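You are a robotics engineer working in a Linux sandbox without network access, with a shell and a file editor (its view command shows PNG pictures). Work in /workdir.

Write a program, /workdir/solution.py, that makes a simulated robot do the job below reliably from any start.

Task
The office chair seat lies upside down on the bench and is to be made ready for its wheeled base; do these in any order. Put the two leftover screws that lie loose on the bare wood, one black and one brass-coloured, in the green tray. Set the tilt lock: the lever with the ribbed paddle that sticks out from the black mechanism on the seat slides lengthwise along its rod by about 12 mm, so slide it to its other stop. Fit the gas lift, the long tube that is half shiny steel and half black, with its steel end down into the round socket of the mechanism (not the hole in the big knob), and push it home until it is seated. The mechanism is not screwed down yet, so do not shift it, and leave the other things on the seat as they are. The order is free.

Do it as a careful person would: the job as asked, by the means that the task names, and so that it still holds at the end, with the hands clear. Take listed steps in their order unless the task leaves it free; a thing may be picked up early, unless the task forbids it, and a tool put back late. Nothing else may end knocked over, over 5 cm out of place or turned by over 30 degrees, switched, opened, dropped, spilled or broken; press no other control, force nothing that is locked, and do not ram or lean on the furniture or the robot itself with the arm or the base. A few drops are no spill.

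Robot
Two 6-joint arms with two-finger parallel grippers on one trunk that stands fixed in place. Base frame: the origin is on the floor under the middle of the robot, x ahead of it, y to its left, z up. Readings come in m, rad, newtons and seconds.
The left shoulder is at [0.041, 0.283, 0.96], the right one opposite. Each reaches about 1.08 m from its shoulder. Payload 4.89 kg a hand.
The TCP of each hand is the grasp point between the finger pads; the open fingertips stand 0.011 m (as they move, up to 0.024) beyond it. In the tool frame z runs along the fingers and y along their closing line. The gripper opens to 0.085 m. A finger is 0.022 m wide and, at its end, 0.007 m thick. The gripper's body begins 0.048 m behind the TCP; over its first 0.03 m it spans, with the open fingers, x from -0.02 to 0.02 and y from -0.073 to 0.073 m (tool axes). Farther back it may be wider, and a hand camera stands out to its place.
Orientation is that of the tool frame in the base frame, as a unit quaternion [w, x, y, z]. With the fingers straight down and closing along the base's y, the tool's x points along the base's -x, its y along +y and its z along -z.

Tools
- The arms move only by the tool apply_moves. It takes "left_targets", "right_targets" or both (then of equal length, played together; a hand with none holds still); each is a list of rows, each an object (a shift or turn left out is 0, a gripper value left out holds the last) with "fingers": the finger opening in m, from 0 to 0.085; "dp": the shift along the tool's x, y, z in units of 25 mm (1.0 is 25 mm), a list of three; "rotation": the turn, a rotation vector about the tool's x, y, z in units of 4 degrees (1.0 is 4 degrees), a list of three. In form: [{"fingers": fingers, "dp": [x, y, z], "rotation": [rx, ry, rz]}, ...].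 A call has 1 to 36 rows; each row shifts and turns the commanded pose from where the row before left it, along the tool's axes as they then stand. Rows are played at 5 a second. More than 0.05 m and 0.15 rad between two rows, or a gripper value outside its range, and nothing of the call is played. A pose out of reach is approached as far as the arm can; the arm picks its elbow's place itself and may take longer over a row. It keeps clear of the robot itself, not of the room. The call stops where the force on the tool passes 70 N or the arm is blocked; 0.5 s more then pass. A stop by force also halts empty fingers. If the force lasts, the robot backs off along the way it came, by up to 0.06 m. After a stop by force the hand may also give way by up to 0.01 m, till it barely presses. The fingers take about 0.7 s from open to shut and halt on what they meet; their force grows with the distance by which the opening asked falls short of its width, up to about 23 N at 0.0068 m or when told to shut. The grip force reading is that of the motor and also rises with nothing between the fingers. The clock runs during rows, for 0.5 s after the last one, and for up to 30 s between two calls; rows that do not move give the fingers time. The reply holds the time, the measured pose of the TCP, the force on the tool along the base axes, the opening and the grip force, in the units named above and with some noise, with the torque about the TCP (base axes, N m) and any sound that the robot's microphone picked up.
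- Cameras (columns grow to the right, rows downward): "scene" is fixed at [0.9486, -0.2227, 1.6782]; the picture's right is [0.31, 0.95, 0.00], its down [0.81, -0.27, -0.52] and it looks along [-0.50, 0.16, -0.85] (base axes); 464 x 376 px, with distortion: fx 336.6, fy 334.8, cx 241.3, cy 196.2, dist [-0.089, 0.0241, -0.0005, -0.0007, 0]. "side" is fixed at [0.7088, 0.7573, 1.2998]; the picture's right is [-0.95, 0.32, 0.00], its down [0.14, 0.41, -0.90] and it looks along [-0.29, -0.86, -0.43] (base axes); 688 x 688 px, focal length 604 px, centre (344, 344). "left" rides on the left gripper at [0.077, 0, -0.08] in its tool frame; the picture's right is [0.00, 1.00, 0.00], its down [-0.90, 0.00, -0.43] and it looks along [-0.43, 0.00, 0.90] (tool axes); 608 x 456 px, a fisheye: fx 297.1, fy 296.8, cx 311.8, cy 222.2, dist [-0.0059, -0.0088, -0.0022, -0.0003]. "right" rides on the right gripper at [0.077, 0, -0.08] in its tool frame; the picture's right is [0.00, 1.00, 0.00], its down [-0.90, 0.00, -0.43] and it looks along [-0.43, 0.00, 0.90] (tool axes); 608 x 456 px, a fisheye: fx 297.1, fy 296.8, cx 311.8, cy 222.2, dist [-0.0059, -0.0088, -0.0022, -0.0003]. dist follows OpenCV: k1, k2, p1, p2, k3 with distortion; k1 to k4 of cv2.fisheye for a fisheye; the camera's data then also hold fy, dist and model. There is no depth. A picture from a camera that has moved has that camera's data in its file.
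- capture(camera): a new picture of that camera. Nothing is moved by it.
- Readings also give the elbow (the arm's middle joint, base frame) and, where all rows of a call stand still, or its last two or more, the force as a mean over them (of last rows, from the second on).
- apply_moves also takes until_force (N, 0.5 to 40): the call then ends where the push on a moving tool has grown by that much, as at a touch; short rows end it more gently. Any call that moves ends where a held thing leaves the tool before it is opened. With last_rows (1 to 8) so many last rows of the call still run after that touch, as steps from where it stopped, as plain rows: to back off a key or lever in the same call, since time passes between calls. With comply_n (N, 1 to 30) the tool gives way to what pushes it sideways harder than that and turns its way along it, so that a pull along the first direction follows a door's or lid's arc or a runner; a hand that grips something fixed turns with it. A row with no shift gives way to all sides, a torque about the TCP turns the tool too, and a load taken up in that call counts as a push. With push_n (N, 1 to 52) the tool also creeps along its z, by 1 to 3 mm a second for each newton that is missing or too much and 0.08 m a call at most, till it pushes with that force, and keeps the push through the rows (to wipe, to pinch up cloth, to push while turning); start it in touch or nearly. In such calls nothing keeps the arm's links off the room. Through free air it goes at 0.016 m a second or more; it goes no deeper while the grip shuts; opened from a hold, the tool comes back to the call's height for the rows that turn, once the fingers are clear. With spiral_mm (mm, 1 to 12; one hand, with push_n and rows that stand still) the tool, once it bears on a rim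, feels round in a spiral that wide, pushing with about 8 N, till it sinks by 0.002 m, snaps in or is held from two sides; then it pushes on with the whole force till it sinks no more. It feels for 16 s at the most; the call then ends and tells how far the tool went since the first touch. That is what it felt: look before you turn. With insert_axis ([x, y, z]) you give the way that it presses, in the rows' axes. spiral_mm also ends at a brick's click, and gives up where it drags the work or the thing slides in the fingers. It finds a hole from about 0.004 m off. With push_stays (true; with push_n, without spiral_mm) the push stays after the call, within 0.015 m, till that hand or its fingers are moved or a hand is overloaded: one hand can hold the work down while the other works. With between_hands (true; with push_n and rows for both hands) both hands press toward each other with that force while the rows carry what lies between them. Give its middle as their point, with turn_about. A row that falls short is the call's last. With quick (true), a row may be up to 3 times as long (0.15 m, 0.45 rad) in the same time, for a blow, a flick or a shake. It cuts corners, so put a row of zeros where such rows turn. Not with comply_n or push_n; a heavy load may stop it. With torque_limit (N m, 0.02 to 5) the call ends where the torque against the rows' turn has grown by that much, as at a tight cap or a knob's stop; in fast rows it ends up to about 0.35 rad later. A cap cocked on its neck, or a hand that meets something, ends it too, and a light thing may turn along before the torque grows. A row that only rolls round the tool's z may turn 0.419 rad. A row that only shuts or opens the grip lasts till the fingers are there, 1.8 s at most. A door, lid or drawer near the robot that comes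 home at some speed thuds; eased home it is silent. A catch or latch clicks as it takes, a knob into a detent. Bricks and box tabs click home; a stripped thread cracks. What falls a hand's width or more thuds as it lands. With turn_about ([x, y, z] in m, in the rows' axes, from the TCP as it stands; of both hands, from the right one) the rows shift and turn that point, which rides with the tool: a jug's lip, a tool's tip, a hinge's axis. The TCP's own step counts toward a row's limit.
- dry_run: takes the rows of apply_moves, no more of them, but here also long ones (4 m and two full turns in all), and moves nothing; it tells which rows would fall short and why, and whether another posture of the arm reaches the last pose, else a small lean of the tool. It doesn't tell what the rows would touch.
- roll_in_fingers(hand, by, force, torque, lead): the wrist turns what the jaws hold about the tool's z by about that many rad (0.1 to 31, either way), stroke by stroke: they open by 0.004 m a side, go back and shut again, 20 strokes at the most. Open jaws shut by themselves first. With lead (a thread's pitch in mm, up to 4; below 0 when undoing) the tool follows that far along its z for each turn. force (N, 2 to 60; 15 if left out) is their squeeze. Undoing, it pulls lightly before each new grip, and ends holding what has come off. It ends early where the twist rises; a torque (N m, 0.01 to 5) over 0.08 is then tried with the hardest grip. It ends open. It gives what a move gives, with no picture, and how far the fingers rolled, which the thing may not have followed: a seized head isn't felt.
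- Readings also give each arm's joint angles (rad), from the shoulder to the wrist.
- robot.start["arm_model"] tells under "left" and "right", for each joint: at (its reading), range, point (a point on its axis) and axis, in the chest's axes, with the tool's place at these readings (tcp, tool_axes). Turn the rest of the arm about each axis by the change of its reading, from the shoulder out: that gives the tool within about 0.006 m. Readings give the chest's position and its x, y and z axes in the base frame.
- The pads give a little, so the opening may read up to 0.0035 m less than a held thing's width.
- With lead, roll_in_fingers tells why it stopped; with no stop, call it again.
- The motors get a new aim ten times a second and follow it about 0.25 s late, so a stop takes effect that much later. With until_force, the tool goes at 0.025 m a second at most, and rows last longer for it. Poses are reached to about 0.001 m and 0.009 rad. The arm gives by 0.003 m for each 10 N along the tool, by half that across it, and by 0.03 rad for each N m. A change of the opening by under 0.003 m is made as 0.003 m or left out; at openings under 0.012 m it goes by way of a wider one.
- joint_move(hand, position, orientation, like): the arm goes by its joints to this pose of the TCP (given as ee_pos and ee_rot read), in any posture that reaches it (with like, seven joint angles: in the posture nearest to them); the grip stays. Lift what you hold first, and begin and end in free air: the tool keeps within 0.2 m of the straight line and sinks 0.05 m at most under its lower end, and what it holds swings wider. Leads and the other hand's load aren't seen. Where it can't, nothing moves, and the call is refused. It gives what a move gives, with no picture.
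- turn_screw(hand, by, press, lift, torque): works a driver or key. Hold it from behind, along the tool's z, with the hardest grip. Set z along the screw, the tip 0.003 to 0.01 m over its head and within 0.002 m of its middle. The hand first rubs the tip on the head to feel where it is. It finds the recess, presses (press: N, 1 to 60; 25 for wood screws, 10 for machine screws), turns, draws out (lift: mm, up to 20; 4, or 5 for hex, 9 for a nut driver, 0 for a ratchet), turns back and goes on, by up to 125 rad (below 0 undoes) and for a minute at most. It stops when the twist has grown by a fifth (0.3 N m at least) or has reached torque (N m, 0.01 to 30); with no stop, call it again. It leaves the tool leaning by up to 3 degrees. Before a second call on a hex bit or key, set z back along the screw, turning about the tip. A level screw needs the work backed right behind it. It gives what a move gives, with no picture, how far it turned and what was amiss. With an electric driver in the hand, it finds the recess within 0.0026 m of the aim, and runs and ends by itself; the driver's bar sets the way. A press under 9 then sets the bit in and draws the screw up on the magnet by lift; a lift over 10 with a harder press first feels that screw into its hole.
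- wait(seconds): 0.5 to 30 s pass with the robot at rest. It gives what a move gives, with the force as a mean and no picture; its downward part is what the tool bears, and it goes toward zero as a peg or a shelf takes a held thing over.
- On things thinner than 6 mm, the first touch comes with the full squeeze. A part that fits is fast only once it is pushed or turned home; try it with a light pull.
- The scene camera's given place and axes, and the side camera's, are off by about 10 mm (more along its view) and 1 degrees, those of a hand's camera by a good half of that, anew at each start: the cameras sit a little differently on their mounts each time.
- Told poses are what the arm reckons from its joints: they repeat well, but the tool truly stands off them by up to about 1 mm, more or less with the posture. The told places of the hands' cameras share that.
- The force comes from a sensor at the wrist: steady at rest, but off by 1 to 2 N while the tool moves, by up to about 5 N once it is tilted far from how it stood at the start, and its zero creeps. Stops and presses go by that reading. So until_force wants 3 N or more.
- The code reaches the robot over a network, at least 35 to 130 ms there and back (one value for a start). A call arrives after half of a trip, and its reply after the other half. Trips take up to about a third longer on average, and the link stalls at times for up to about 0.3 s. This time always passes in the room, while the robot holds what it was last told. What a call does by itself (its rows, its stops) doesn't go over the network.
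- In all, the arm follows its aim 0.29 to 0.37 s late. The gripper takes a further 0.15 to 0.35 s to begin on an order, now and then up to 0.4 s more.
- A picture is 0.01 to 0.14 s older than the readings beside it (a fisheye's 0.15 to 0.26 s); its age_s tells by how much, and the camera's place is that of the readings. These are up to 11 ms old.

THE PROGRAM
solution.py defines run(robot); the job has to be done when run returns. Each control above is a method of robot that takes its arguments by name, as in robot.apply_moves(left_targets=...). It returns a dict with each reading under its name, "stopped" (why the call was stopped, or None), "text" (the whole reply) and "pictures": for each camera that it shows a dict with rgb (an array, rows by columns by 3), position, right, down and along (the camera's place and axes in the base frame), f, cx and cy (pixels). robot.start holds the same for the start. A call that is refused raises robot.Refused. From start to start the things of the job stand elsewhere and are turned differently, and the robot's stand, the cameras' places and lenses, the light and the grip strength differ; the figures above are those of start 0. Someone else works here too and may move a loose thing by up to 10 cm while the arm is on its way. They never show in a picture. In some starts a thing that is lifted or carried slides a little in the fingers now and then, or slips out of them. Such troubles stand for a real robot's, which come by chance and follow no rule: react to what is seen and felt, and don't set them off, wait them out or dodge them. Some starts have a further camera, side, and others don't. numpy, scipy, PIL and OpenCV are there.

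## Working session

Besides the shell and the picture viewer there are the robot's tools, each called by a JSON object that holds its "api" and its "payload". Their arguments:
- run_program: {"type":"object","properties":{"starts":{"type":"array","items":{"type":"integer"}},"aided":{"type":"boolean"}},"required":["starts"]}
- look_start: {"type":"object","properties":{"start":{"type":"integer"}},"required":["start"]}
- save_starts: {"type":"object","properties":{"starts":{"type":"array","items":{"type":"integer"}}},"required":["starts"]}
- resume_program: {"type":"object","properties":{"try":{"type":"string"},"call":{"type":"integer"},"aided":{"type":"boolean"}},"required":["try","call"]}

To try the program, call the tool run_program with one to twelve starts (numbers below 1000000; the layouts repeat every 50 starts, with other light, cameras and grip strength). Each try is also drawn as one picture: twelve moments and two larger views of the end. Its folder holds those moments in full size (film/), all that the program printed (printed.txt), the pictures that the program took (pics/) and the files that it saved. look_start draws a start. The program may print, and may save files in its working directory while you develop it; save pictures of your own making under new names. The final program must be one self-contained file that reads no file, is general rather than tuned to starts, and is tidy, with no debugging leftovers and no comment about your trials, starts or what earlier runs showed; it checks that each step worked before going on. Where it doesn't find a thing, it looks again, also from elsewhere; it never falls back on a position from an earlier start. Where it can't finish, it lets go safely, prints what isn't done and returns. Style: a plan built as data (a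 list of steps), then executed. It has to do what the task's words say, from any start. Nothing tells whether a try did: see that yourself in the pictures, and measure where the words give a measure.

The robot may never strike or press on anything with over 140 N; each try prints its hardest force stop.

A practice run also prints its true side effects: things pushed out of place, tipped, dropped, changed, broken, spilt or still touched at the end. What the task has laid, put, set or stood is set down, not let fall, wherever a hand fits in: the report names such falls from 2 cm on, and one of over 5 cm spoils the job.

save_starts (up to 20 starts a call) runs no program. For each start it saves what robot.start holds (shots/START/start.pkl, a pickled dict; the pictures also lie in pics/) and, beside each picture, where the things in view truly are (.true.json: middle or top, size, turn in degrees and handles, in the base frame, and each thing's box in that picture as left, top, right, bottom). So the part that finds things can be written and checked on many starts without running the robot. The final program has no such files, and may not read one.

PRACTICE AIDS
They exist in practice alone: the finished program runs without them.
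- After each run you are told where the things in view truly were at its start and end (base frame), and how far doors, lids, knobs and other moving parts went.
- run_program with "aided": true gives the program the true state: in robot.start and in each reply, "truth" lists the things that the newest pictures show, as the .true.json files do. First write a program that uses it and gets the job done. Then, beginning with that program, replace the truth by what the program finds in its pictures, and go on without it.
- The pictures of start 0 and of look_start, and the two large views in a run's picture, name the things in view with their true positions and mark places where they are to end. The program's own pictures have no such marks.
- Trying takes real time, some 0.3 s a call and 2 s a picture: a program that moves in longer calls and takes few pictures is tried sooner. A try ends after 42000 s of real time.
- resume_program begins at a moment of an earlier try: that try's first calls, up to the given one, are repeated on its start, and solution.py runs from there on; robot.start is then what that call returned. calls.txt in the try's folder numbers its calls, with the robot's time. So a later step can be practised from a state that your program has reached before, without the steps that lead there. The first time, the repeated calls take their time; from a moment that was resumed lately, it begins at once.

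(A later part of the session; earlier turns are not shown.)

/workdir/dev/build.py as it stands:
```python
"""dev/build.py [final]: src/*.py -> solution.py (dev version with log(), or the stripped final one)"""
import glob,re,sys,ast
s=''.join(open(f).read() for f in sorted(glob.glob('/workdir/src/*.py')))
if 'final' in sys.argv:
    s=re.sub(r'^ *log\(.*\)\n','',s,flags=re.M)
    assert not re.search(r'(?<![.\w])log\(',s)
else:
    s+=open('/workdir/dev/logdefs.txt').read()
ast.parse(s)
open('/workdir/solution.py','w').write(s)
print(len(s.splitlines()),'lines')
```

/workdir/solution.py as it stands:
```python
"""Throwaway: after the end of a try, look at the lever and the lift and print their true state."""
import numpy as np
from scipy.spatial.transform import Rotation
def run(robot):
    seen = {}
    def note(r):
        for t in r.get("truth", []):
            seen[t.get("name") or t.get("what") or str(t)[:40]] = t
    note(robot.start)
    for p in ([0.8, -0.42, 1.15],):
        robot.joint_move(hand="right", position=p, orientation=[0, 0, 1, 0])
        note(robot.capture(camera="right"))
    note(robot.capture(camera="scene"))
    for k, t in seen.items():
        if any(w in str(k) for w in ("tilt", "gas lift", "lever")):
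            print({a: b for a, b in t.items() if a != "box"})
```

{"api": "resume_program", "payload": {"try": "047_start35", "call": 153, "aided": true}}

```text
start 35: the program ran to its end; ended at 305 s after 3 calls; force stops 0; side effects: none; picture: runs/048_start35/film.png
truly, at the start (base frame, m): extra long blackened cross-head screw middle [0.465, -0.035, 0.754], turned -90.0 degrees; green parts tray middle [0.375, -0.144, 0.762], turned 121.0 degrees; brass-coloured cross-head screw middle [0.368, -0.001, 0.764], turned 15.0 degrees; tilt housing middle [0.832, -0.053, 0.856], turned to -0.0 degrees (shut 0.0, open 14.0); scrap of clear wrapping film middle [0.616, -0.225, 0.83], its own corners [[0.596, -0.188, 0.825], [0.586, -0.256, 0.825], [0.635, -0.259, 0.825], [0.644, -0.2, 0.825]], 87% lying open; cross-head screw middle [0.665, -0.265, 0.815], turned -90.0 degrees; gas lift middle [0.535, 0.266, 0.775], turned 90.0 degrees; black screwdriver middle [0.693, -0.17, 0.838], turned -147.0 degrees; gas lift sleeve middle [0.679, 0.266, 0.775], turned to 0.0 degrees (shut 0.0, open 360.0); cross-head screw middle [0.758, 0.14, 0.815], turned -90.0 degrees; long cross-head screw middle [0.706, -0.008, 0.829], turned -37.0 degrees; cross-head screw middle [0.704, -0.031, 0.829], turned -62.0 degrees; tilt tension knob middle [0.79, -0.046, 0.911], turned to 360.0 degrees (shut 0.0, open 1080.0); height lever middle [0.874, -0.265, 0.87], turned to -0.0 degrees (shut 0.0, open 25.0); cross-head screw middle [0.715, -0.037, 0.829], turned -77.0 degrees; cross-head screw middle [0.809, 0.063, 0.829], turned 62.0 degrees
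truly, at the end (base frame, m): extra long blackened cross-head screw middle [0.367, -0.127, 0.758], turned -93.0 degrees; green parts tray middle [0.375, -0.144, 0.762], turned 121.0 degrees; brass-coloured cross-head screw middle [0.38, -0.163, 0.758], turned 86.0 degrees; tilt housing middle [0.831, -0.053, 0.856], turned to -0.0 degrees (shut 0.0, open 14.0); height lever middle [0.874, -0.253, 0.87], turned to -0.0 degrees (shut 0.0, open 25.0); cross-head screw middle [0.573, 0.575, 0.758], turned 174.0 degrees; cross-head screw middle [0.563, 0.6, 0.758], turned -82.0 degrees; cross-head screw middle [0.568, 0.624, 0.758], turned -126.0 degrees; red screw tray middle [0.58, 0.61, 0.762], turned -90.0 degrees; cross-head screw middle [0.601, 0.577, 0.758], turned -54.0 degrees; cross-head screw middle [0.563, 0.642, 0.758], turned -114.0 degrees; cross-head screw middle [0.592, 0.619, 0.758], turned 140.0 degrees; cross-head screw middle [0.799, -0.274, 0.815], turned -90.0 degrees; gas lift sleeve middle [0.869, -0.053, 1.136], turned to 0.0 degrees (shut 0.0, open 360.0); sliding end of the gas lift middle [0.869, -0.053, 1.186], slid to 0.001 (shut 0.0, open 0.085); cross-head screw middle [0.665, -0.265, 0.815], turned -90.0 degrees
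truly, parts that move: tilt housing turns from 0 (shut) to 14 (open) degrees: -0 at the start, -0 to -0 on the way, -0 at the end; gas lift sleeve turns from 0 (shut) to 360 (open) degrees: 0 at the start, 0 to 0.1 on the way, 0 at the end; tilt tension knob turns from 0 (shut) to 1080 (open) degrees: 360 at the start, 360 to 360 on the way, 360 at the end; height lever turns from 0 (shut) to 25 (open) degrees: -0 at the start, -0 to -0 on the way, -0 at the end; driver bit turns from 0 (shut) to 360 (open) degrees: 0 at the start, 0 to 0 on the way, 0 at the end; screw-in key slides from 0 (shut) to 3 (open) mm: -0 at the start, -0 to -0 on the way, -0 at the end; screw-out key slides from 0 (shut) to 3 (open) mm: -0 at the start, -0 to -0 on the way, -0 at the end; sliding end of the gas lift slides from 0 (shut) to 85 (open) mm: 1 at the start, 1 to 1 on the way, 1 at the end
{'name': 'tilt housing', 'centre': [0.831, -0.053, 0.856], 'moves': 'turns', 'axis': [0.06, 1.0, 0.0], 'pivot': [0.849, -0.052, 0.853], 'now': -0.0, 'shut_open': [0.0, 14.0]}
{'name': 'height lever', 'centre': [0.874, -0.253, 0.87], 'handles': [[0.891, -0.287, 0.896]], 'moves': 'turns', 'axis': [0.08, 1.0, -0.03], 'pivot': [0.867, -0.247, 0.865], 'now': -0.0, 'shut_open': [0.0, 25.0]}
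{'name': 'gas lift sleeve', 'centre': [0.869, -0.053, 1.136], 'moves': 'turns', 'axis': [0.0, 0.0, 1.0], 'pivot': [0.869, -0.053, 1.167], 'now': 0.0, 'shut_open': [0.0, 360.0]}
{'name': 'sliding end of the gas lift', 'centre': [0.869, -0.053, 1.186], 'moves': 'slides', 'axis': [0.0, 0.0, -1.0], 'now': 0.001, 'shut_open': [0.0, 0.085]}
```

```bash
cd /workdir && python3 dev/build.py final && python3 dev/lint.py; cp solution.py v/sol_final_049.py; grep -n "open(\|log(\|truth\|print(" solution.py; grep -n "#" solution.py | cut -c1-170; awk 'length>140' solution.py | wc -l; python3 - <<'EOF'
import ast
t=ast.parse(open('/workdir/solution.py').read())
for f in ast.walk(t):
    if isinstance(f,ast.FunctionDef):
        st={n.id for n in ast.walk(f) if isinstance(n,ast.Name) and isinstance(n.ctx,ast.Store)}
        ld={n.id for n in ast.walk(f) if isinstance(n,ast.Name) and isinstance(n.ctx,ast.Load)}
        u=st-ld-{'_'}
        if u: print(f.name,u)
EOF
```

```text
1420 lines
unused top: ['run']
unused methods: []
attrs only stored: []
misses unused [] undefined ['views', 'pairs']
long lines []
triple blanks 0 trailing ws 0
suspects [(209, 'self.log = np.log(self.rgb.astype(np.float32) + 6)'), (1408, 'print(f"{step.what}: {mishap}")'), (1420, 'print("not done: " + "; ".join(undone) if undone else "all done")')]
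comments ['# ---------------------------------------------------------------- motion', '# ---------------------------------------------------------------- cameras', '# ---------------------------------------------------------------- finding things', '# ---------------------------------------------------------------- finding the mechanism', '# ---------------------------------------------------------------- the bench and its free room', '# ---------------------------------------------------------------- the job: looking', '# Where both hands stop to take pictures of the whole bench: x, y, z, yaw, lean.', '# ---------------------------------------------------------------- the job: screws', '# ---------------------------------------------------------------- the job: gas lift and tilt lock', '# ---------------------------------------------------------------- the plan']
209:        self.log = np.log(self.rgb.astype(np.float32) + 6)
1408:            print(f"{step.what}: {mishap}")
1420:    print("not done: " + "; ".join(undone) if undone else "all done")
21:# ---------------------------------------------------------------- motion
166:# ---------------------------------------------------------------- cameras
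308:# ---------------------------------------------------------------- finding things
481:# ---------------------------------------------------------------- finding the mechanism
621:# ---------------------------------------------------------------- the bench and its free room
741:# ---------------------------------------------------------------- the job: looking
743:# Where both hands stop to take pictures of the whole bench: x, y, z, yaw, lean.
855:# ---------------------------------------------------------------- the job: screws
1048:# ---------------------------------------------------------------- the job: gas lift and tilt lock
1381:# ---------------------------------------------------------------- the plan
0
```

{"api": "run_program", "payload": {"starts": [47,48,49,4105,4211,4316,4423,4528,4630,4734,4841,4907]}}

```text
start 47: the program ran to its end; ended at 323 s after 159 calls; force stops 0; side effects: none; picture: runs/049_start47/film.png
truly, at the start (base frame, m): extra long blackened cross-head screw middle [0.465, -0.085, 0.754], turned -90.0 degrees; green parts tray middle [0.287, -0.045, 0.762], turned 2.0 degrees; brass-coloured cross-head screw middle [0.327, 0.115, 0.764], turned -3.0 degrees; tilt lock slide of the height lever middle [0.892, -0.06, 0.861], slid to 0.0 (shut 0.0, open 0.012); tilt housing middle [0.832, -0.103, 0.856], turned to -0.0 degrees (shut 0.0, open 14.0); gas lift middle [0.535, 0.216, 0.775], turned 90.0 degrees; scrap of clear wrapping film middle [0.616, -0.275, 0.83], its own corners [[0.596, -0.238, 0.825], [0.586, -0.307, 0.825], [0.635, -0.309, 0.825], [0.644, -0.251, 0.825]], 87% lying open; gas lift release pin middle [0.386, 0.216, 0.775], slid to -0.0 (shut 0.0, open 0.007); cross-head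 screw middle [0.665, -0.315, 0.815], turned -90.0 degrees; gas lift sleeve middle [0.679, 0.216, 0.775], turned to 0.0 degrees (shut 0.0, open 360.0); cross-head screw middle [0.758, 0.09, 0.815], turned -90.0 degrees; black screwdriver middle [0.693, -0.22, 0.838], turned -147.0 degrees; cross-head screw middle [0.799, -0.324, 0.815], turned -90.0 degrees; long cross-head screw middle [0.706, -0.058, 0.829], turned -37.0 degrees; height lever middle [0.874, -0.315, 0.87], turned to -0.0 degrees (shut 0.0, open 25.0); cross-head screw middle [0.704, -0.081, 0.829], turned -62.0 degrees
truly, at the end (base frame, m): extra long blackened cross-head screw middle [0.308, -0.052, 0.758], turned -81.0 degrees; green parts tray middle [0.287, -0.045, 0.762], turned 2.0 degrees; brass-coloured cross-head screw middle [0.275, -0.036, 0.758], turned -94.0 degrees; tilt lock slide of the height lever middle [0.893, -0.049, 0.861], slid to 0.012 (shut 0.0, open 0.012); tilt housing middle [0.831, -0.103, 0.856], turned to -0.0 degrees (shut 0.0, open 14.0); red screw tray middle [0.58, 0.56, 0.762], turned -90.0 degrees; scrap of clear wrapping film middle [0.615, -0.275, 0.83], its own corners [[0.596, -0.238, 0.825], [0.585, -0.306, 0.825], [0.635, -0.309, 0.825], [0.644, -0.25, 0.825]], 87% lying open; cross-head screw middle [0.665, -0.315, 0.815], turned -90.0 degrees
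truly, parts that move: tilt lock slide of the height lever slides from 0 (shut) to 12 (open) mm: 0 at the start, 0 to 12 on the way, 12 at the end; tilt housing turns from 0 (shut) to 14 (open) degrees: -0 at the start, -0 to -0 on the way, -0 at the end; gas lift release pin slides from 0 (shut) to 7 (open) mm: -0 at the start, -0 to -0 on the way, -0 at the end; gas lift sleeve turns from 0 (shut) to 360 (open) degrees: 0 at the start, -0.1 to 0.2 on the way, 0.1 at the end; height lever turns from 0 (shut) to 25 (open) degrees: -0 at the start, -0 to -0 on the way, -0 at the end; tilt tension knob turns from 0 (shut) to 1080 (open) degrees: 360 at the start, 360 to 360 on the way, 360 at the end; left front armrest thread slides from 0 (shut) to 0 (open) mm: -0 at the start, -0 to -0 on the way, -0 at the end; front right plate thread slides from 0 (shut) to 0 (open) mm: -0 at the start, -0 to -0 on the way, -0 at the end
all done

start 48: the program ran to its end; ended at 300 s after 151 calls; force stops 0; side effects: none; picture: runs/049_start48/film.png
truly, at the start (base frame, m): extra long blackened cross-head screw middle [0.515, -0.085, 0.754], turned -90.0 degrees; green parts tray middle [0.358, -0.174, 0.762], turned -179.0 degrees; brass-coloured cross-head screw middle [0.341, 0.171, 0.764], turned -113.0 degrees; tilt housing middle [0.882, -0.103, 0.856], turned to -0.0 degrees (shut 0.0, open 14.0); gas lift middle [0.585, 0.216, 0.775], turned 90.0 degrees; scrap of clear wrapping film middle [0.666, -0.275, 0.83], its own corners [[0.646, -0.238, 0.825], [0.636, -0.306, 0.825], [0.685, -0.309, 0.825], [0.694, -0.25, 0.825]], 87% lying open; cross-head screw middle [0.715, -0.315, 0.815], turned -90.0 degrees; black screwdriver middle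 [0.743, -0.22, 0.838], turned -147.0 degrees; gas lift sleeve middle [0.729, 0.216, 0.775], turned to 0.0 degrees (shut 0.0, open 360.0); cross-head screw middle [0.808, 0.09, 0.815], turned -90.0 degrees; sliding end of the gas lift middle [0.78, 0.216, 0.775], slid to 0.0005 (shut 0.0, open 0.085); long cross-head screw middle [0.756, -0.058, 0.829], turned -37.0 degrees; cross-head screw middle [0.754, -0.081, 0.829], turned -62.0 degrees; cross-head screw middle [0.765, -0.087, 0.829], turned -77.0 degrees; washer middle [0.769, -0.099, 0.826], turned -90.0 degrees
truly, at the end (base frame, m): extra long blackened cross-head screw middle [0.378, -0.174, 0.758], turned -107.0 degrees; green parts tray middle [0.358, -0.174, 0.762], turned -179.0 degrees; brass-coloured cross-head screw middle [0.342, -0.179, 0.759], turned -90.0 degrees; tilt lock slide of the height lever middle [0.942, -0.047, 0.861], slid to 0.012 (shut 0.0, open 0.012); tilt housing middle [0.881, -0.102, 0.856], turned to -0.0 degrees (shut 0.0, open 14.0); cross-head screw middle [0.613, 0.55, 0.758], turned -82.0 degrees; cross-head screw middle [0.623, 0.525, 0.758], turned 174.0 degrees; cross-head screw middle [0.618, 0.574, 0.758], turned -126.0 degrees; cross-head screw middle [0.613, 0.592, 0.758], turned -114.0 degrees; red screw tray middle [0.63, 0.56, 0.762], turned -90.0 degrees; cross-head screw middle [0.642, 0.569, 0.758], turned 140.0 degrees; cross-head screw middle [0.651, 0.527, 0.758], turned -54.0 degrees; washer middle [0.618, 0.68, 0.755], turned -90.0 degrees; scrap of clear wrapping film middle [0.665, -0.275, 0.83], its own corners [[0.646, -0.238, 0.825], [0.636, -0.306, 0.825], [0.685, -0.309, 0.825], [0.694, -0.25, 0.825]], 87% lying open; blue washer tray middle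 [0.63, 0.72, 0.762], turned -90.0 degrees; driver bit middle [0.74, 0.563, 0.77], turned to 0.0 degrees (shut 0.0, open 360.0)
truly, parts that move: tilt housing turns from 0 (shut) to 14 (open) degrees: -0 at the start, -0 to -0 on the way, -0 at the end; gas lift sleeve turns from 0 (shut) to 360 (open) degrees: 0 at the start, -0.1 to 0.1 on the way, 0.1 at the end; sliding end of the gas lift slides from 0 (shut) to 85 (open) mm: 0.5 at the start, 0.3 to 1 on the way, 1 at the end; tilt tension knob turns from 0 (shut) to 1080 (open) degrees: 360 at the start, 360 to 360 on the way, 360 at the end; height lever turns from 0 (shut) to 25 (open) degrees: -0 at the start, -0 to -0 on the way, -0 at the end; tilt lock slide of the height lever slides from 0 (shut) to 12 (open) mm: 0 at the start, 0 to 12 on the way, 12 at the end; gas lift release pin slides from 0 (shut) to 7 (open) mm: -0 at the start, -0 to -0 on the way, -0 at the end; left front armrest thread slides from 0 (shut) to 0 (open) mm: -0 at the start, -0 to -0 on the way, -0 at the end
all done

start 49: the program ran to its end; ended at 313 s after 154 calls; force stops 0; side effects: none; picture: runs/049_start49/film.png
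truly, at the start (base frame, m): extra long blackened cross-head screw middle [0.465, -0.085, 0.754], turned -90.0 degrees; green parts tray middle [0.439, -0.206, 0.762], turned 139.0 degrees; brass-coloured cross-head screw middle [0.355, 0.12, 0.764], turned -67.0 degrees; tilt housing middle [0.832, -0.103, 0.856], turned to -0.0 degrees (shut 0.0, open 14.0); scrap of clear wrapping film middle [0.616, -0.275, 0.83], its own corners [[0.596, -0.238, 0.825], [0.586, -0.306, 0.825], [0.635, -0.309, 0.825], [0.644, -0.25, 0.825]], 87% lying open; cross-head screw middle [0.665, -0.315, 0.815], turned -90.0 degrees; black screwdriver middle [0.693, -0.22, 0.838], turned -147.0 degrees; gas lift middle [0.535, 0.216, 0.775], turned 90.0 degrees; cross-head screw middle [0.758, 0.09, 0.815], turned -90.0 degrees; gas lift sleeve middle [0.679, 0.216, 0.775], turned to 0.0 degrees (shut 0.0, open 360.0); long cross-head screw middle [0.706, -0.058, 0.829], turned -37.0 degrees; gas lift release pin middle [0.386, 0.216, 0.775], slid to -0.0 (shut 0.0, open 0.007); cross-head screw middle [0.704, -0.081, 0.829], turned -62.0 degrees; cross-head screw middle [0.715, -0.087, 0.829], turned -77.0 degrees; tilt tension knob middle [0.79, -0.096, 0.911], turned to 360.0 degrees (shut 0.0, open 1080.0); cross-head screw middle [0.799, -0.324, 0.815], turned -90.0 degrees
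truly, at the end (base frame, m): extra long blackened cross-head screw middle [0.425, -0.193, 0.758], turned -93.0 degrees; green parts tray middle [0.439, -0.206, 0.762], turned 139.0 degrees; brass-coloured cross-head screw middle [0.447, -0.22, 0.759], turned -115.0 degrees; tilt lock slide of the height lever middle [0.892, -0.048, 0.861], slid to 0.012 (shut 0.0, open 0.012); tilt housing middle [0.831, -0.103, 0.856], turned to -0.0 degrees (shut 0.0, open 14.0); red screw tray middle [0.58, 0.56, 0.762], turned -90.0 degrees; cross-head screw middle [0.592, 0.569, 0.758], turned 140.0 degrees; scrap of clear wrapping film middle [0.615, -0.275, 0.83], its own corners [[0.595, -0.238, 0.825], [0.585, -0.306, 0.825], [0.635, -0.309, 0.825], [0.643, -0.25, 0.825]], 87% lying open; screw-in key middle [0.69, 0.632, 0.791], slid to -0.0 (shut 0.0, open 0.003); driver bit middle [0.69, 0.563, 0.77], turned to 0.0 degrees (shut 0.0, open 360.0); blue washer tray middle [0.58, 0.72, 0.762], turned -90.0 degrees; cordless screwdriver middle [0.69, 0.675, 0.77], turned -180.0 degrees
truly, parts that move: tilt housing turns from 0 (shut) to 14 (open) degrees: -0 at the start, -0 to -0 on the way, -0 at the end; gas lift sleeve turns from 0 (shut) to 360 (open) degrees: 0 at the start, 0 to 0.3 on the way, 0.2 at the end; gas lift release pin slides from 0 (shut) to 7 (open) mm: -0 at the start, -0 to -0 on the way, -0 at the end; tilt tension knob turns from 0 (shut) to 1080 (open) degrees: 360 at the start, 360 to 360 on the way, 360 at the end; left front armrest thread slides from 0 (shut) to 0 (open) mm: -0 at the start, -0 to -0 on the way, -0 at the end; height lever turns from 0 (shut) to 25 (open) degrees: -0 at the start, -0 to -0 on the way, -0 at the end; front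 right plate thread slides from 0 (shut) to 0 (open) mm: -0 at the start, -0 to -0 on the way, -0 at the end; right bench drawer slides from 0 (shut) to 330 (open) mm: 0 at the start, 0 to 0 on the way, 0 at the end
all done

start 4105: the program ran to its end; ended at 302 s after 152 calls; force stops 0; side effects: none; picture: runs/049_start4105/film.png
truly, at the start (base frame, m): extra long blackened cross-head screw middle [0.465, -0.035, 0.754], turned -90.0 degrees; green parts tray middle [0.327, -0.025, 0.762], turned -176.0 degrees; brass-coloured cross-head screw middle [0.526, -0.051, 0.764], turned 29.0 degrees; tilt housing middle [0.832, -0.053, 0.856], turned to -0.0 degrees (shut 0.0, open 14.0); scrap of clear wrapping film middle [0.616, -0.225, 0.83], its own corners [[0.596, -0.188, 0.825], [0.586, -0.256, 0.825], [0.635, -0.259, 0.825], [0.644, -0.2, 0.825]], 87% lying open; cross-head screw middle [0.665, -0.265, 0.815], turned -90.0 degrees; cross-head screw middle [0.758, 0.14, 0.815], turned -90.0 degrees; long cross-head screw middle [0.706, -0.008, 0.829], turned -37.0 degrees; tilt tension knob middle [0.79, -0.046, 0.911], turned to 360.0 degrees (shut 0.0, open 1080.0); gas lift middle [0.535, 0.266, 0.775], turned 90.0 degrees; cross-head screw middle [0.704, -0.031, 0.829], turned -62.0 degrees; gas lift sleeve middle [0.679, 0.266, 0.775], turned to 0.0 degrees (shut 0.0, open 360.0); cross-head screw middle [0.809, 0.063, 0.829], turned 62.0 degrees; cross-head screw middle [0.715, -0.037, 0.829], turned -77.0 degrees; black screwdriver middle [0.693, -0.17, 0.838], turned -147.0 degrees; cross-head screw middle [0.804, 0.042, 0.829], turned 18.0 degrees
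truly, at the end (base frame, m): extra long blackened cross-head screw middle [0.35, -0.026, 0.758], turned -97.0 degrees; green parts tray middle [0.327, -0.025, 0.762], turned -176.0 degrees; brass-coloured cross-head screw middle [0.311, -0.027, 0.759], turned 84.0 degrees; tilt lock slide of the height lever middle [0.892, 0.002, 0.861], slid to 0.012 (shut 0.0, open 0.012); tilt housing middle [0.83, -0.053, 0.856], turned to -0.0 degrees (shut 0.0, open 14.0); red screw tray middle [0.58, 0.61, 0.762], turned -90.0 degrees; driver bit middle [0.69, 0.613, 0.77], turned to 0.0 degrees (shut 0.0, open 360.0); scrap of clear wrapping film middle [0.615, -0.225, 0.83], its own corners [[0.596, -0.188, 0.825], [0.585, -0.256, 0.825], [0.635, -0.259, 0.825], [0.644, -0.2, 0.825]], 87% lying open; blue washer tray middle [0.58, 0.77, 0.762], turned -90.0 degrees; cordless screwdriver middle [0.69, 0.725, 0.77], turned -180.0 degrees
truly, parts that move: tilt housing turns from 0 (shut) to 14 (open) degrees: -0 at the start, -0 to -0 on the way, -0 at the end; tilt tension knob turns from 0 (shut) to 1080 (open) degrees: 360 at the start, 360 to 360 on the way, 360 at the end; gas lift sleeve turns from 0 (shut) to 360 (open) degrees: 0 at the start, 0 to 0.4 on the way, 0.4 at the end; height lever turns from 0 (shut) to 25 (open) degrees: -0 at the start, -0 to -0 on the way, -0 at the end; left front armrest thread slides from 0 (shut) to 0 (open) mm: -0 at the start, -0 to -0 on the way, -0 at the end; gas lift release pin slides from 0 (shut) to 7 (open) mm: -0 at the start, -0 to -0 on the way, -0 at the end; right bench drawer slides from 0 (shut) to 330 (open) mm: 0 at the start, 0 to 0 on the way, 0 at the end; tilt lock slide of the height lever slides from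 0 (shut) to 12 (open) mm: 0 at the start, 0 to 12 on the way, 12 at the end
all done

start 4211: the program ran to its end; ended at 594 s after 308 calls; force stops 0; side effects: gas lift on the floor; picture: runs/049_start4211/film.png
truly, at the start (base frame, m): extra long blackened cross-head screw middle [0.465, -0.085, 0.754], turned -90.0 degrees; green parts tray middle [0.283, -0.283, 0.762], turned 82.0 degrees; brass-coloured cross-head screw middle [0.433, -0.12, 0.764], turned -45.0 degrees; tilt housing middle [0.832, -0.103, 0.856], turned to -0.0 degrees (shut 0.0, open 14.0); gas lift middle [0.535, 0.216, 0.775], turned 90.0 degrees; cross-head screw middle [0.758, 0.09, 0.815], turned -90.0 degrees; gas lift sleeve middle [0.679, 0.216, 0.775], turned to 0.0 degrees (shut 0.0, open 360.0); scrap of clear wrapping film middle [0.616, -0.275, 0.83], its own corners [[0.596, -0.238, 0.825], [0.586, -0.306, 0.825], [0.635, -0.309, 0.825], [0.644, -0.25, 0.825]], 87% lying open; long cross-head screw middle [0.706, -0.058, 0.829], turned -37.0 degrees; gas lift release pin middle [0.386, 0.216, 0.775], slid to -0.0 (shut 0.0, open 0.007); cross-head screw middle [0.704, -0.081, 0.829], turned -62.0 degrees; cross-head screw middle [0.715, -0.087, 0.829], turned -77.0 degrees; cross-head screw middle [0.665, -0.315, 0.815], turned -90.0 degrees; tilt tension knob middle [0.79, -0.096, 0.911], turned to 360.0 degrees (shut 0.0, open 1080.0); cross-head screw middle [0.809, 0.013, 0.829], turned 62.0 degrees; washer middle [0.719, -0.099, 0.826], turned -90.0 degrees
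truly, at the end (base frame, m): extra long blackened cross-head screw middle [0.287, -0.264, 0.758], turned -48.0 degrees; green parts tray middle [0.283, -0.283, 0.762], turned 82.0 degrees; brass-coloured cross-head screw middle [0.288, -0.303, 0.759], turned -87.0 degrees; tilt housing middle [0.832, -0.103, 0.856], turned to -0.0 degrees (shut 0.0, open 14.0); cross-head screw middle [0.561, 0.556, 0.758], turned -79.0 degrees; cross-head screw middle [0.573, 0.531, 0.758], turned 176.0 degrees; cross-head screw middle [0.565, 0.58, 0.758], turned -123.0 degrees; cross-head screw middle [0.56, 0.598, 0.758], turned -111.0 degrees; red screw tray middle [0.578, 0.567, 0.762], turned -88.0 degrees; cross-head screw middle [0.59, 0.576, 0.758], turned 142.0 degrees; cross-head screw middle [0.6, 0.534, 0.758], turned -52.0 degrees; washer middle [0.568, 0.68, 0.755], turned -90.0 degrees; scrap of clear wrapping film middle [0.616, -0.275, 0.83], its own corners [[0.596, -0.238, 0.825], [0.586, -0.306, 0.825], [0.635, -0.309, 0.825], [0.644, -0.25, 0.825]], 87% lying open; washer middle [0.592, 0.678, 0.755], turned -90.0 degrees; washer middle [0.563, 0.706, 0.755], turned -90.0 degrees; screw-in key middle [0.69, 0.632, 0.791], slid to -0.0 (shut 0.0, open 0.003)
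truly, parts that move: tilt housing turns from 0 (shut) to 14 (open) degrees: -0 at the start, -0 to -0 on the way, -0 at the end; gas lift sleeve turns from 0 (shut) to 360 (open) degrees: 0 at the start, 0 to 0.1 on the way, 0.1 at the end; gas lift release pin slides from 0 (shut) to 7 (open) mm: -0 at the start, -0 to 4.8 on the way, -0 at the end; tilt tension knob turns from 0 (shut) to 1080 (open) degrees: 360 at the start, 360 to 360 on the way, 360 at the end; left front armrest thread slides from 0 (shut) to 0 (open) mm: -0 at the start, -0 to -0 on the way, -0 at the end; height lever turns from 0 (shut) to 25 (open) degrees: -0 at the start, -0 to -0 on the way, -0 at the end; tilt lock slide of the height lever slides from 0 (shut) to 12 (open) mm: 0 at the start, 0 to 0 on the way, 0 at the end; right bench drawer slides from 0 (shut) to 330 (open) mm: 0 at the start, 0 to 0 on the way, 0 at the end
stand the gas lift in the socket: the gas lift's sleeve is not in the fingers
stand the gas lift in the socket: the gas lift's sleeve is not in the fingers
stand the gas lift in the socket: there is no room to take the gas lift
stand the gas lift in the socket: the gas lift or the mechanism is not to be seen
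stand the gas lift in the socket: the gas lift or the mechanism is not to be seen
stand the gas lift in the socket: the gas lift or the mechanism is not to be seen
stand the gas lift in the socket: the gas lift or the mechanism is not to be seen
not done: stand the gas lift in the socket; push the gas lift home; slide the tilt lock; let go of the gas lift

start 4316: the program ran to its end; ended at 310 s after 158 calls; force stops 0; side effects: none; picture: runs/049_start4316/film.png
truly, at the start (base frame, m): extra long blackened cross-head screw middle [0.465, -0.035, 0.754], turned -90.0 degrees; green parts tray middle [0.358, -0.239, 0.762], turned 38.0 degrees; brass-coloured cross-head screw middle [0.526, -0.166, 0.764], turned -177.0 degrees; tilt housing middle [0.832, -0.053, 0.856], turned to -0.0 degrees (shut 0.0, open 14.0); scrap of clear wrapping film middle [0.616, -0.225, 0.83], its own corners [[0.596, -0.188, 0.825], [0.586, -0.257, 0.825], [0.635, -0.259, 0.825], [0.644, -0.201, 0.825]], 87% lying open; cross-head screw middle [0.665, -0.265, 0.815], turned -90.0 degrees; gas lift middle [0.535, 0.266, 0.775], turned 90.0 degrees; gas lift release pin middle [0.386, 0.266, 0.775], slid to -0.0 (shut 0.0, open 0.007); gas lift sleeve middle [0.679, 0.266, 0.775], turned to 0.0 degrees (shut 0.0, open 360.0); cross-head screw middle [0.758, 0.14, 0.815], turned -90.0 degrees; long cross-head screw middle [0.706, -0.008, 0.829], turned -37.0 degrees; black screwdriver middle [0.693, -0.17, 0.838], turned -147.0 degrees; cross-head screw middle [0.799, -0.274, 0.815], turned -90.0 degrees; cross-head screw middle [0.704, -0.031, 0.829], turned -62.0 degrees; cross-head screw middle [0.715, -0.037, 0.829], turned -78.0 degrees; tilt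 tension knob middle [0.79, -0.047, 0.911], turned to 360.0 degrees (shut 0.0, open 1080.0)
truly, at the end (base frame, m): extra long blackened cross-head screw middle [0.373, -0.225, 0.758], turned -93.0 degrees; green parts tray middle [0.358, -0.239, 0.762], turned 38.0 degrees; brass-coloured cross-head screw middle [0.349, -0.251, 0.759], turned -70.0 degrees; tilt lock slide of the height lever middle [0.893, 0.002, 0.861], slid to 0.012 (shut 0.0, open 0.012); tilt housing middle [0.832, -0.053, 0.856], turned to -0.0 degrees (shut 0.0, open 14.0); red screw tray middle [0.58, 0.61, 0.762], turned -90.0 degrees; scrap of clear wrapping film middle [0.616, -0.225, 0.83], its own corners [[0.596, -0.187, 0.825], [0.586, -0.256, 0.825], [0.635, -0.259, 0.825], [0.644, -0.2, 0.825]], 87% lying open; cross-head screw middle [0.665, -0.265, 0.815], turned -90.0 degrees
truly, parts that move: tilt housing turns from 0 (shut) to 14 (open) degrees: -0 at the start, -0 to -0 on the way, -0 at the end; gas lift release pin slides from 0 (shut) to 7 (open) mm: -0 at the start, -0 to 1 on the way, -0 at the end; gas lift sleeve turns from 0 (shut) to 360 (open) degrees: 0 at the start, -0.3 to 0 on the way, -0.3 at the end; tilt tension knob turns from 0 (shut) to 1080 (open) degrees: 360 at the start, 360 to 360 on the way, 360 at the end; left front armrest thread slides from 0 (shut) to 0 (open) mm: -0 at the start, -0 to -0 on the way, -0 at the end; height lever turns from 0 (shut) to 25 (open) degrees: -0 at the start, -0 to -0 on the way, -0 at the end; right bench drawer slides from 0 (shut) to 330 (open) mm: 0 at the start, 0 to 0 on the way, 0 at the end; tilt lock slide of the height lever slides from 0 (shut) to 12 (open) mm: 0 at the start, 0 to 12 on the way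, 12 at the end
all done

start 4423: the program ran to its end; ended at 318 s after 161 calls; force stops 0; side effects: none; picture: runs/049_start4423/film.png
truly, at the start (base frame, m): extra long blackened cross-head screw middle [0.415, -0.035, 0.754], turned -90.0 degrees; green parts tray middle [0.268, -0.019, 0.762], turned -64.0 degrees; brass-coloured cross-head screw middle [0.436, 0.001, 0.764], turned -143.0 degrees; tilt housing middle [0.782, -0.053, 0.856], turned to -0.0 degrees (shut 0.0, open 14.0); left front armrest thread middle [0.575, 0.15, 0.79], slid to -0.0 (shut 0.0, open 0.0); cross-head screw middle [0.615, -0.265, 0.815], turned -90.0 degrees; cross-head screw middle [0.708, 0.14, 0.815], turned -90.0 degrees; cross-head screw middle [0.749, -0.274, 0.815], turned -90.0 degrees; long cross-head screw middle [0.656, -0.008, 0.829], turned -37.0 degrees; height lever middle [0.824, -0.265, 0.87], turned to -0.0 degrees (shut 0.0, open 25.0); scrap of clear wrapping film middle [0.566, -0.225, 0.83], its own corners [[0.546, -0.188, 0.825], [0.536, -0.256, 0.825], [0.585, -0.259, 0.825], [0.594, -0.2, 0.825]], 87% lying open; cross-head screw middle [0.654, -0.031, 0.829], turned -62.0 degrees; tilt tension knob middle [0.74, -0.046, 0.911], turned to 360.0 degrees (shut 0.0, open 1080.0); gas lift middle [0.485, 0.266, 0.775], turned 90.0 degrees; cross-head screw middle [0.665, -0.037, 0.829], turned -77.0 degrees; gas lift sleeve middle [0.629, 0.266, 0.775], turned to 0.0 degrees (shut 0.0, open 360.0)
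truly, at the end (base frame, m): extra long blackened cross-head screw middle [0.259, -0.002, 0.758], turned -48.0 degrees; green parts tray middle [0.268, -0.019, 0.762], turned -64.0 degrees; brass-coloured cross-head screw middle [0.286, -0.036, 0.759], turned -87.0 degrees; tilt lock slide of the height lever middle [0.843, 0.002, 0.861], slid to 0.012 (shut 0.0, open 0.012); tilt housing middle [0.782, -0.053, 0.856], turned to -0.0 degrees (shut 0.0, open 14.0); red screw tray middle [0.53, 0.61, 0.762], turned -90.0 degrees; driver bit middle [0.64, 0.613, 0.77], turned to 0.0 degrees (shut 0.0, open 360.0); cross-head screw middle [0.615, -0.265, 0.815], turned -90.0 degrees; scrap of clear wrapping film middle [0.566, -0.225, 0.83], its own corners [[0.546, -0.188, 0.825], [0.536, -0.256, 0.825], [0.585, -0.259, 0.825], [0.594, -0.2, 0.825]], 87% lying open; blue washer tray middle [0.53, 0.77, 0.762], turned -90.0 degrees; cordless screwdriver middle [0.64, 0.725, 0.77], turned -180.0 degrees
truly, parts that move: tilt housing turns from 0 (shut) to 14 (open) degrees: -0 at the start, -0 to -0 on the way, -0 at the end; left front armrest thread slides from 0 (shut) to 0 (open) mm: -0 at the start, -0 to -0 on the way, -0 at the end; height lever turns from 0 (shut) to 25 (open) degrees: -0 at the start, -0 to -0 on the way, -0 at the end; tilt tension knob turns from 0 (shut) to 1080 (open) degrees: 360 at the start, 360 to 360 on the way, 360 at the end; gas lift sleeve turns from 0 (shut) to 360 (open) degrees: 0 at the start, -0.1 to 0 on the way, -0 at the end; sliding end of the gas lift slides from 0 (shut) to 85 (open) mm: 0.5 at the start, 0.3 to 1 on the way, 1 at the end; right rear armrest thread slides from 0 (shut) to 0 (open) mm: -0 at the start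, -0 to -0 on the way, -0 at the end; rear right plate thread slides from 0 (shut) to 0 (open) mm: -0 at the start, -0 to -0 on the way, -0 at the end
all done

start 4528: the program ran to its end; ended at 316 s after 156 calls; force stops 0; side effects: none; picture: runs/049_start4528/film.png
truly, at the start (base frame, m): extra long blackened cross-head screw middle [0.515, -0.085, 0.754], turned -90.0 degrees; green parts tray middle [0.443, -0.282, 0.762], turned -33.0 degrees; brass-coloured cross-head screw middle [0.387, -0.144, 0.764], turned 72.0 degrees; tilt housing middle [0.882, -0.103, 0.856], turned to -0.0 degrees (shut 0.0, open 14.0); scrap of clear wrapping film middle [0.666, -0.275, 0.83], its own corners [[0.646, -0.238, 0.825], [0.636, -0.307, 0.825], [0.685, -0.309, 0.825], [0.694, -0.251, 0.825]], 87% lying open; cross-head screw middle [0.715, -0.315, 0.815], turned -90.0 degrees; gas lift middle [0.585, 0.216, 0.775], turned 90.0 degrees; cross-head screw middle [0.808, 0.09, 0.815], turned -90.0 degrees; black screwdriver middle [0.743, -0.22, 0.838], turned -147.0 degrees; gas lift sleeve middle [0.729, 0.216, 0.775], turned to 0.0 degrees (shut 0.0, open 360.0); long cross-head screw middle [0.756, -0.058, 0.829], turned -37.0 degrees; gas lift release pin middle [0.436, 0.216, 0.775], slid to -0.0 (shut 0.0, open 0.007); cross-head screw middle [0.754, -0.081, 0.829], turned -62.0 degrees; cross-head screw middle [0.765, -0.087, 0.829], turned -78.0 degrees; sliding end of the gas lift middle [0.78, 0.216, 0.775], slid to 0.0005 (shut 0.0, open 0.085); tilt tension knob middle [0.84, -0.097, 0.911], turned to 360.0 degrees (shut 0.0, open 1080.0)
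truly, at the end (base frame, m): extra long blackened cross-head screw middle [0.427, -0.272, 0.758], turned -93.0 degrees; green parts tray middle [0.443, -0.282, 0.762], turned -33.0 degrees; brass-coloured cross-head screw middle [0.459, -0.284, 0.758], turned 75.0 degrees; tilt lock slide of the height lever middle [0.943, -0.048, 0.861], slid to 0.012 (shut 0.0, open 0.012); tilt housing middle [0.882, -0.103, 0.856], turned to -0.0 degrees (shut 0.0, open 14.0); cross-head screw middle [0.613, 0.55, 0.758], turned -82.0 degrees; cross-head screw middle [0.624, 0.524, 0.758], turned 174.0 degrees; cross-head screw middle [0.618, 0.574, 0.758], turned -126.0 degrees; cross-head screw middle [0.613, 0.592, 0.758], turned -114.0 degrees; red screw tray middle [0.63, 0.56, 0.762], turned -90.0 degrees; cross-head screw middle [0.651, 0.527, 0.758], turned -54.0 degrees; scrap of clear wrapping film middle [0.665, -0.275, 0.83], its own corners [[0.646, -0.238, 0.825], [0.635, -0.307, 0.825], [0.685, -0.309, 0.825], [0.694, -0.251, 0.825]], 87% lying open; blue washer tray middle [0.63, 0.72, 0.762], turned -90.0 degrees; cross-head screw middle [0.715, -0.315, 0.815], turned -90.0 degrees; driver bit middle [0.74, 0.562, 0.77], turned to 0.0 degrees (shut 0.0, open 360.0)
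truly, parts that move: tilt housing turns from 0 (shut) to 14 (open) degrees: -0 at the start, -0 to -0 on the way, -0 at the end; gas lift sleeve turns from 0 (shut) to 360 (open) degrees: 0 at the start, -0.2 to 0 on the way, -0.1 at the end; gas lift release pin slides from 0 (shut) to 7 (open) mm: -0 at the start, -0 to -0 on the way, -0 at the end; sliding end of the gas lift slides from 0 (shut) to 85 (open) mm: 0.5 at the start, 0.3 to 1 on the way, 1 at the end; tilt tension knob turns from 0 (shut) to 1080 (open) degrees: 360 at the start, 360 to 360 on the way, 360 at the end; height lever turns from 0 (shut) to 25 (open) degrees: -0 at the start, -0 to -0 on the way, -0 at the end; front right plate thread slides from 0 (shut) to 0 (open) mm: -0 at the start, -0 to -0 on the way, -0 at the end; left front armrest thread slides from 0 (shut) to 0 (open) mm: -0 at the start, -0 to -0 on the way, -0 at the end
all done

start 4630: the program ran to its end; ended at 380 s after 192 calls; force stops 0; side effects: none; picture: runs/049_start4630/film.png
truly, at the start (base frame, m): extra long blackened cross-head screw middle [0.515, -0.035, 0.754], turned -90.0 degrees; green parts tray middle [0.344, -0.144, 0.762], turned -81.0 degrees; brass-coloured cross-head screw middle [0.427, 0.163, 0.764], turned 17.0 degrees; tilt housing middle [0.882, -0.053, 0.856], turned to -0.0 degrees (shut 0.0, open 14.0); gas lift middle [0.585, 0.266, 0.775], turned 90.0 degrees; scrap of clear wrapping film middle [0.666, -0.225, 0.83], its own corners [[0.646, -0.188, 0.825], [0.636, -0.257, 0.825], [0.685, -0.259, 0.825], [0.694, -0.201, 0.825]], 87% lying open; cross-head screw middle [0.715, -0.265, 0.815], turned -90.0 degrees; gas lift sleeve middle [0.729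, 0.266, 0.775], turned to 0.0 degrees (shut 0.0, open 360.0); black screwdriver middle [0.743, -0.17, 0.838], turned -147.0 degrees; long cross-head screw middle [0.756, -0.008, 0.829], turned -37.0 degrees; cross-head screw middle [0.754, -0.031, 0.829], turned -62.0 degrees; cross-head screw middle [0.765, -0.037, 0.829], turned -78.0 degrees; tilt tension knob middle [0.84, -0.047, 0.911], turned to 360.0 degrees (shut 0.0, open 1080.0); washer middle [0.769, -0.049, 0.826], turned -90.0 degrees; cross-head screw middle [0.849, -0.274, 0.815], turned -90.0 degrees; cross-head screw middle [0.859, 0.063, 0.829], turned 62.0 degrees
truly, at the end (base frame, m): extra long blackened cross-head screw middle [0.34, -0.125, 0.758], turned -93.0 degrees; green parts tray middle [0.344, -0.144, 0.762], turned -81.0 degrees; brass-coloured cross-head screw middle [0.357, -0.162, 0.758], turned 68.0 degrees; tilt lock slide of the height lever middle [0.942, 0.003, 0.861], slid to 0.012 (shut 0.0, open 0.012); tilt housing middle [0.881, -0.052, 0.856], turned to -0.0 degrees (shut 0.0, open 14.0); cross-head screw middle [0.624, 0.574, 0.758], turned 174.0 degrees; cross-head screw middle [0.613, 0.6, 0.758], turned -82.0 degrees; cross-head screw middle [0.618, 0.624, 0.758], turned -126.0 degrees; red screw tray middle [0.63, 0.61, 0.762], turned -90.0 degrees; cross-head screw middle [0.613, 0.642, 0.758], turned -114.0 degrees; cross-head screw middle [0.651, 0.577, 0.758], turned -54.0 degrees; cross-head screw middle [0.642, 0.618, 0.758], turned 140.0 degrees; driver bit middle [0.74, 0.612, 0.77], turned to 0.0 degrees (shut 0.0, open 360.0); screw-in key middle [0.74, 0.682, 0.791], slid to -0.0 (shut 0.0, open 0.003); scrap of clear wrapping film middle [0.665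, -0.225, 0.83], its own corners [[0.646, -0.188, 0.825], [0.636, -0.257, 0.825], [0.685, -0.259, 0.825], [0.694, -0.201, 0.825]], 87% lying open; blue washer tray middle [0.63, 0.77, 0.762], turned -90.0 degrees
truly, parts that move: tilt housing turns from 0 (shut) to 14 (open) degrees: -0 at the start, -0 to -0 on the way, -0 at the end; gas lift sleeve turns from 0 (shut) to 360 (open) degrees: 0 at the start, -0.2 to 0 on the way, -0.2 at the end; tilt tension knob turns from 0 (shut) to 1080 (open) degrees: 360 at the start, 360 to 360 on the way, 360 at the end; height lever turns from 0 (shut) to 25 (open) degrees: -0 at the start, -0 to -0 on the way, -0 at the end; left front armrest thread slides from 0 (shut) to 0 (open) mm: -0 at the start, -0 to -0 on the way, -0 at the end; gas lift release pin slides from 0 (shut) to 7 (open) mm: -0 at the start, -0 to -0 on the way, -0 at the end; right bench drawer slides from 0 (shut) to 330 (open) mm: 0 at the start, 0 to 0 on the way, 0 at the end; tilt lock slide of the height lever slides from 0 (shut) to 12 (open) mm: 0 at the start, 0 to 12 on the way, 12 at the end
stand the gas lift in the socket: the gas lift's sleeve is not in the fingers
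all done

start 4734: the program ran to its end; ended at 346 s after 181 calls; force stops 0; side effects: none; picture: runs/049_start4734/film.png
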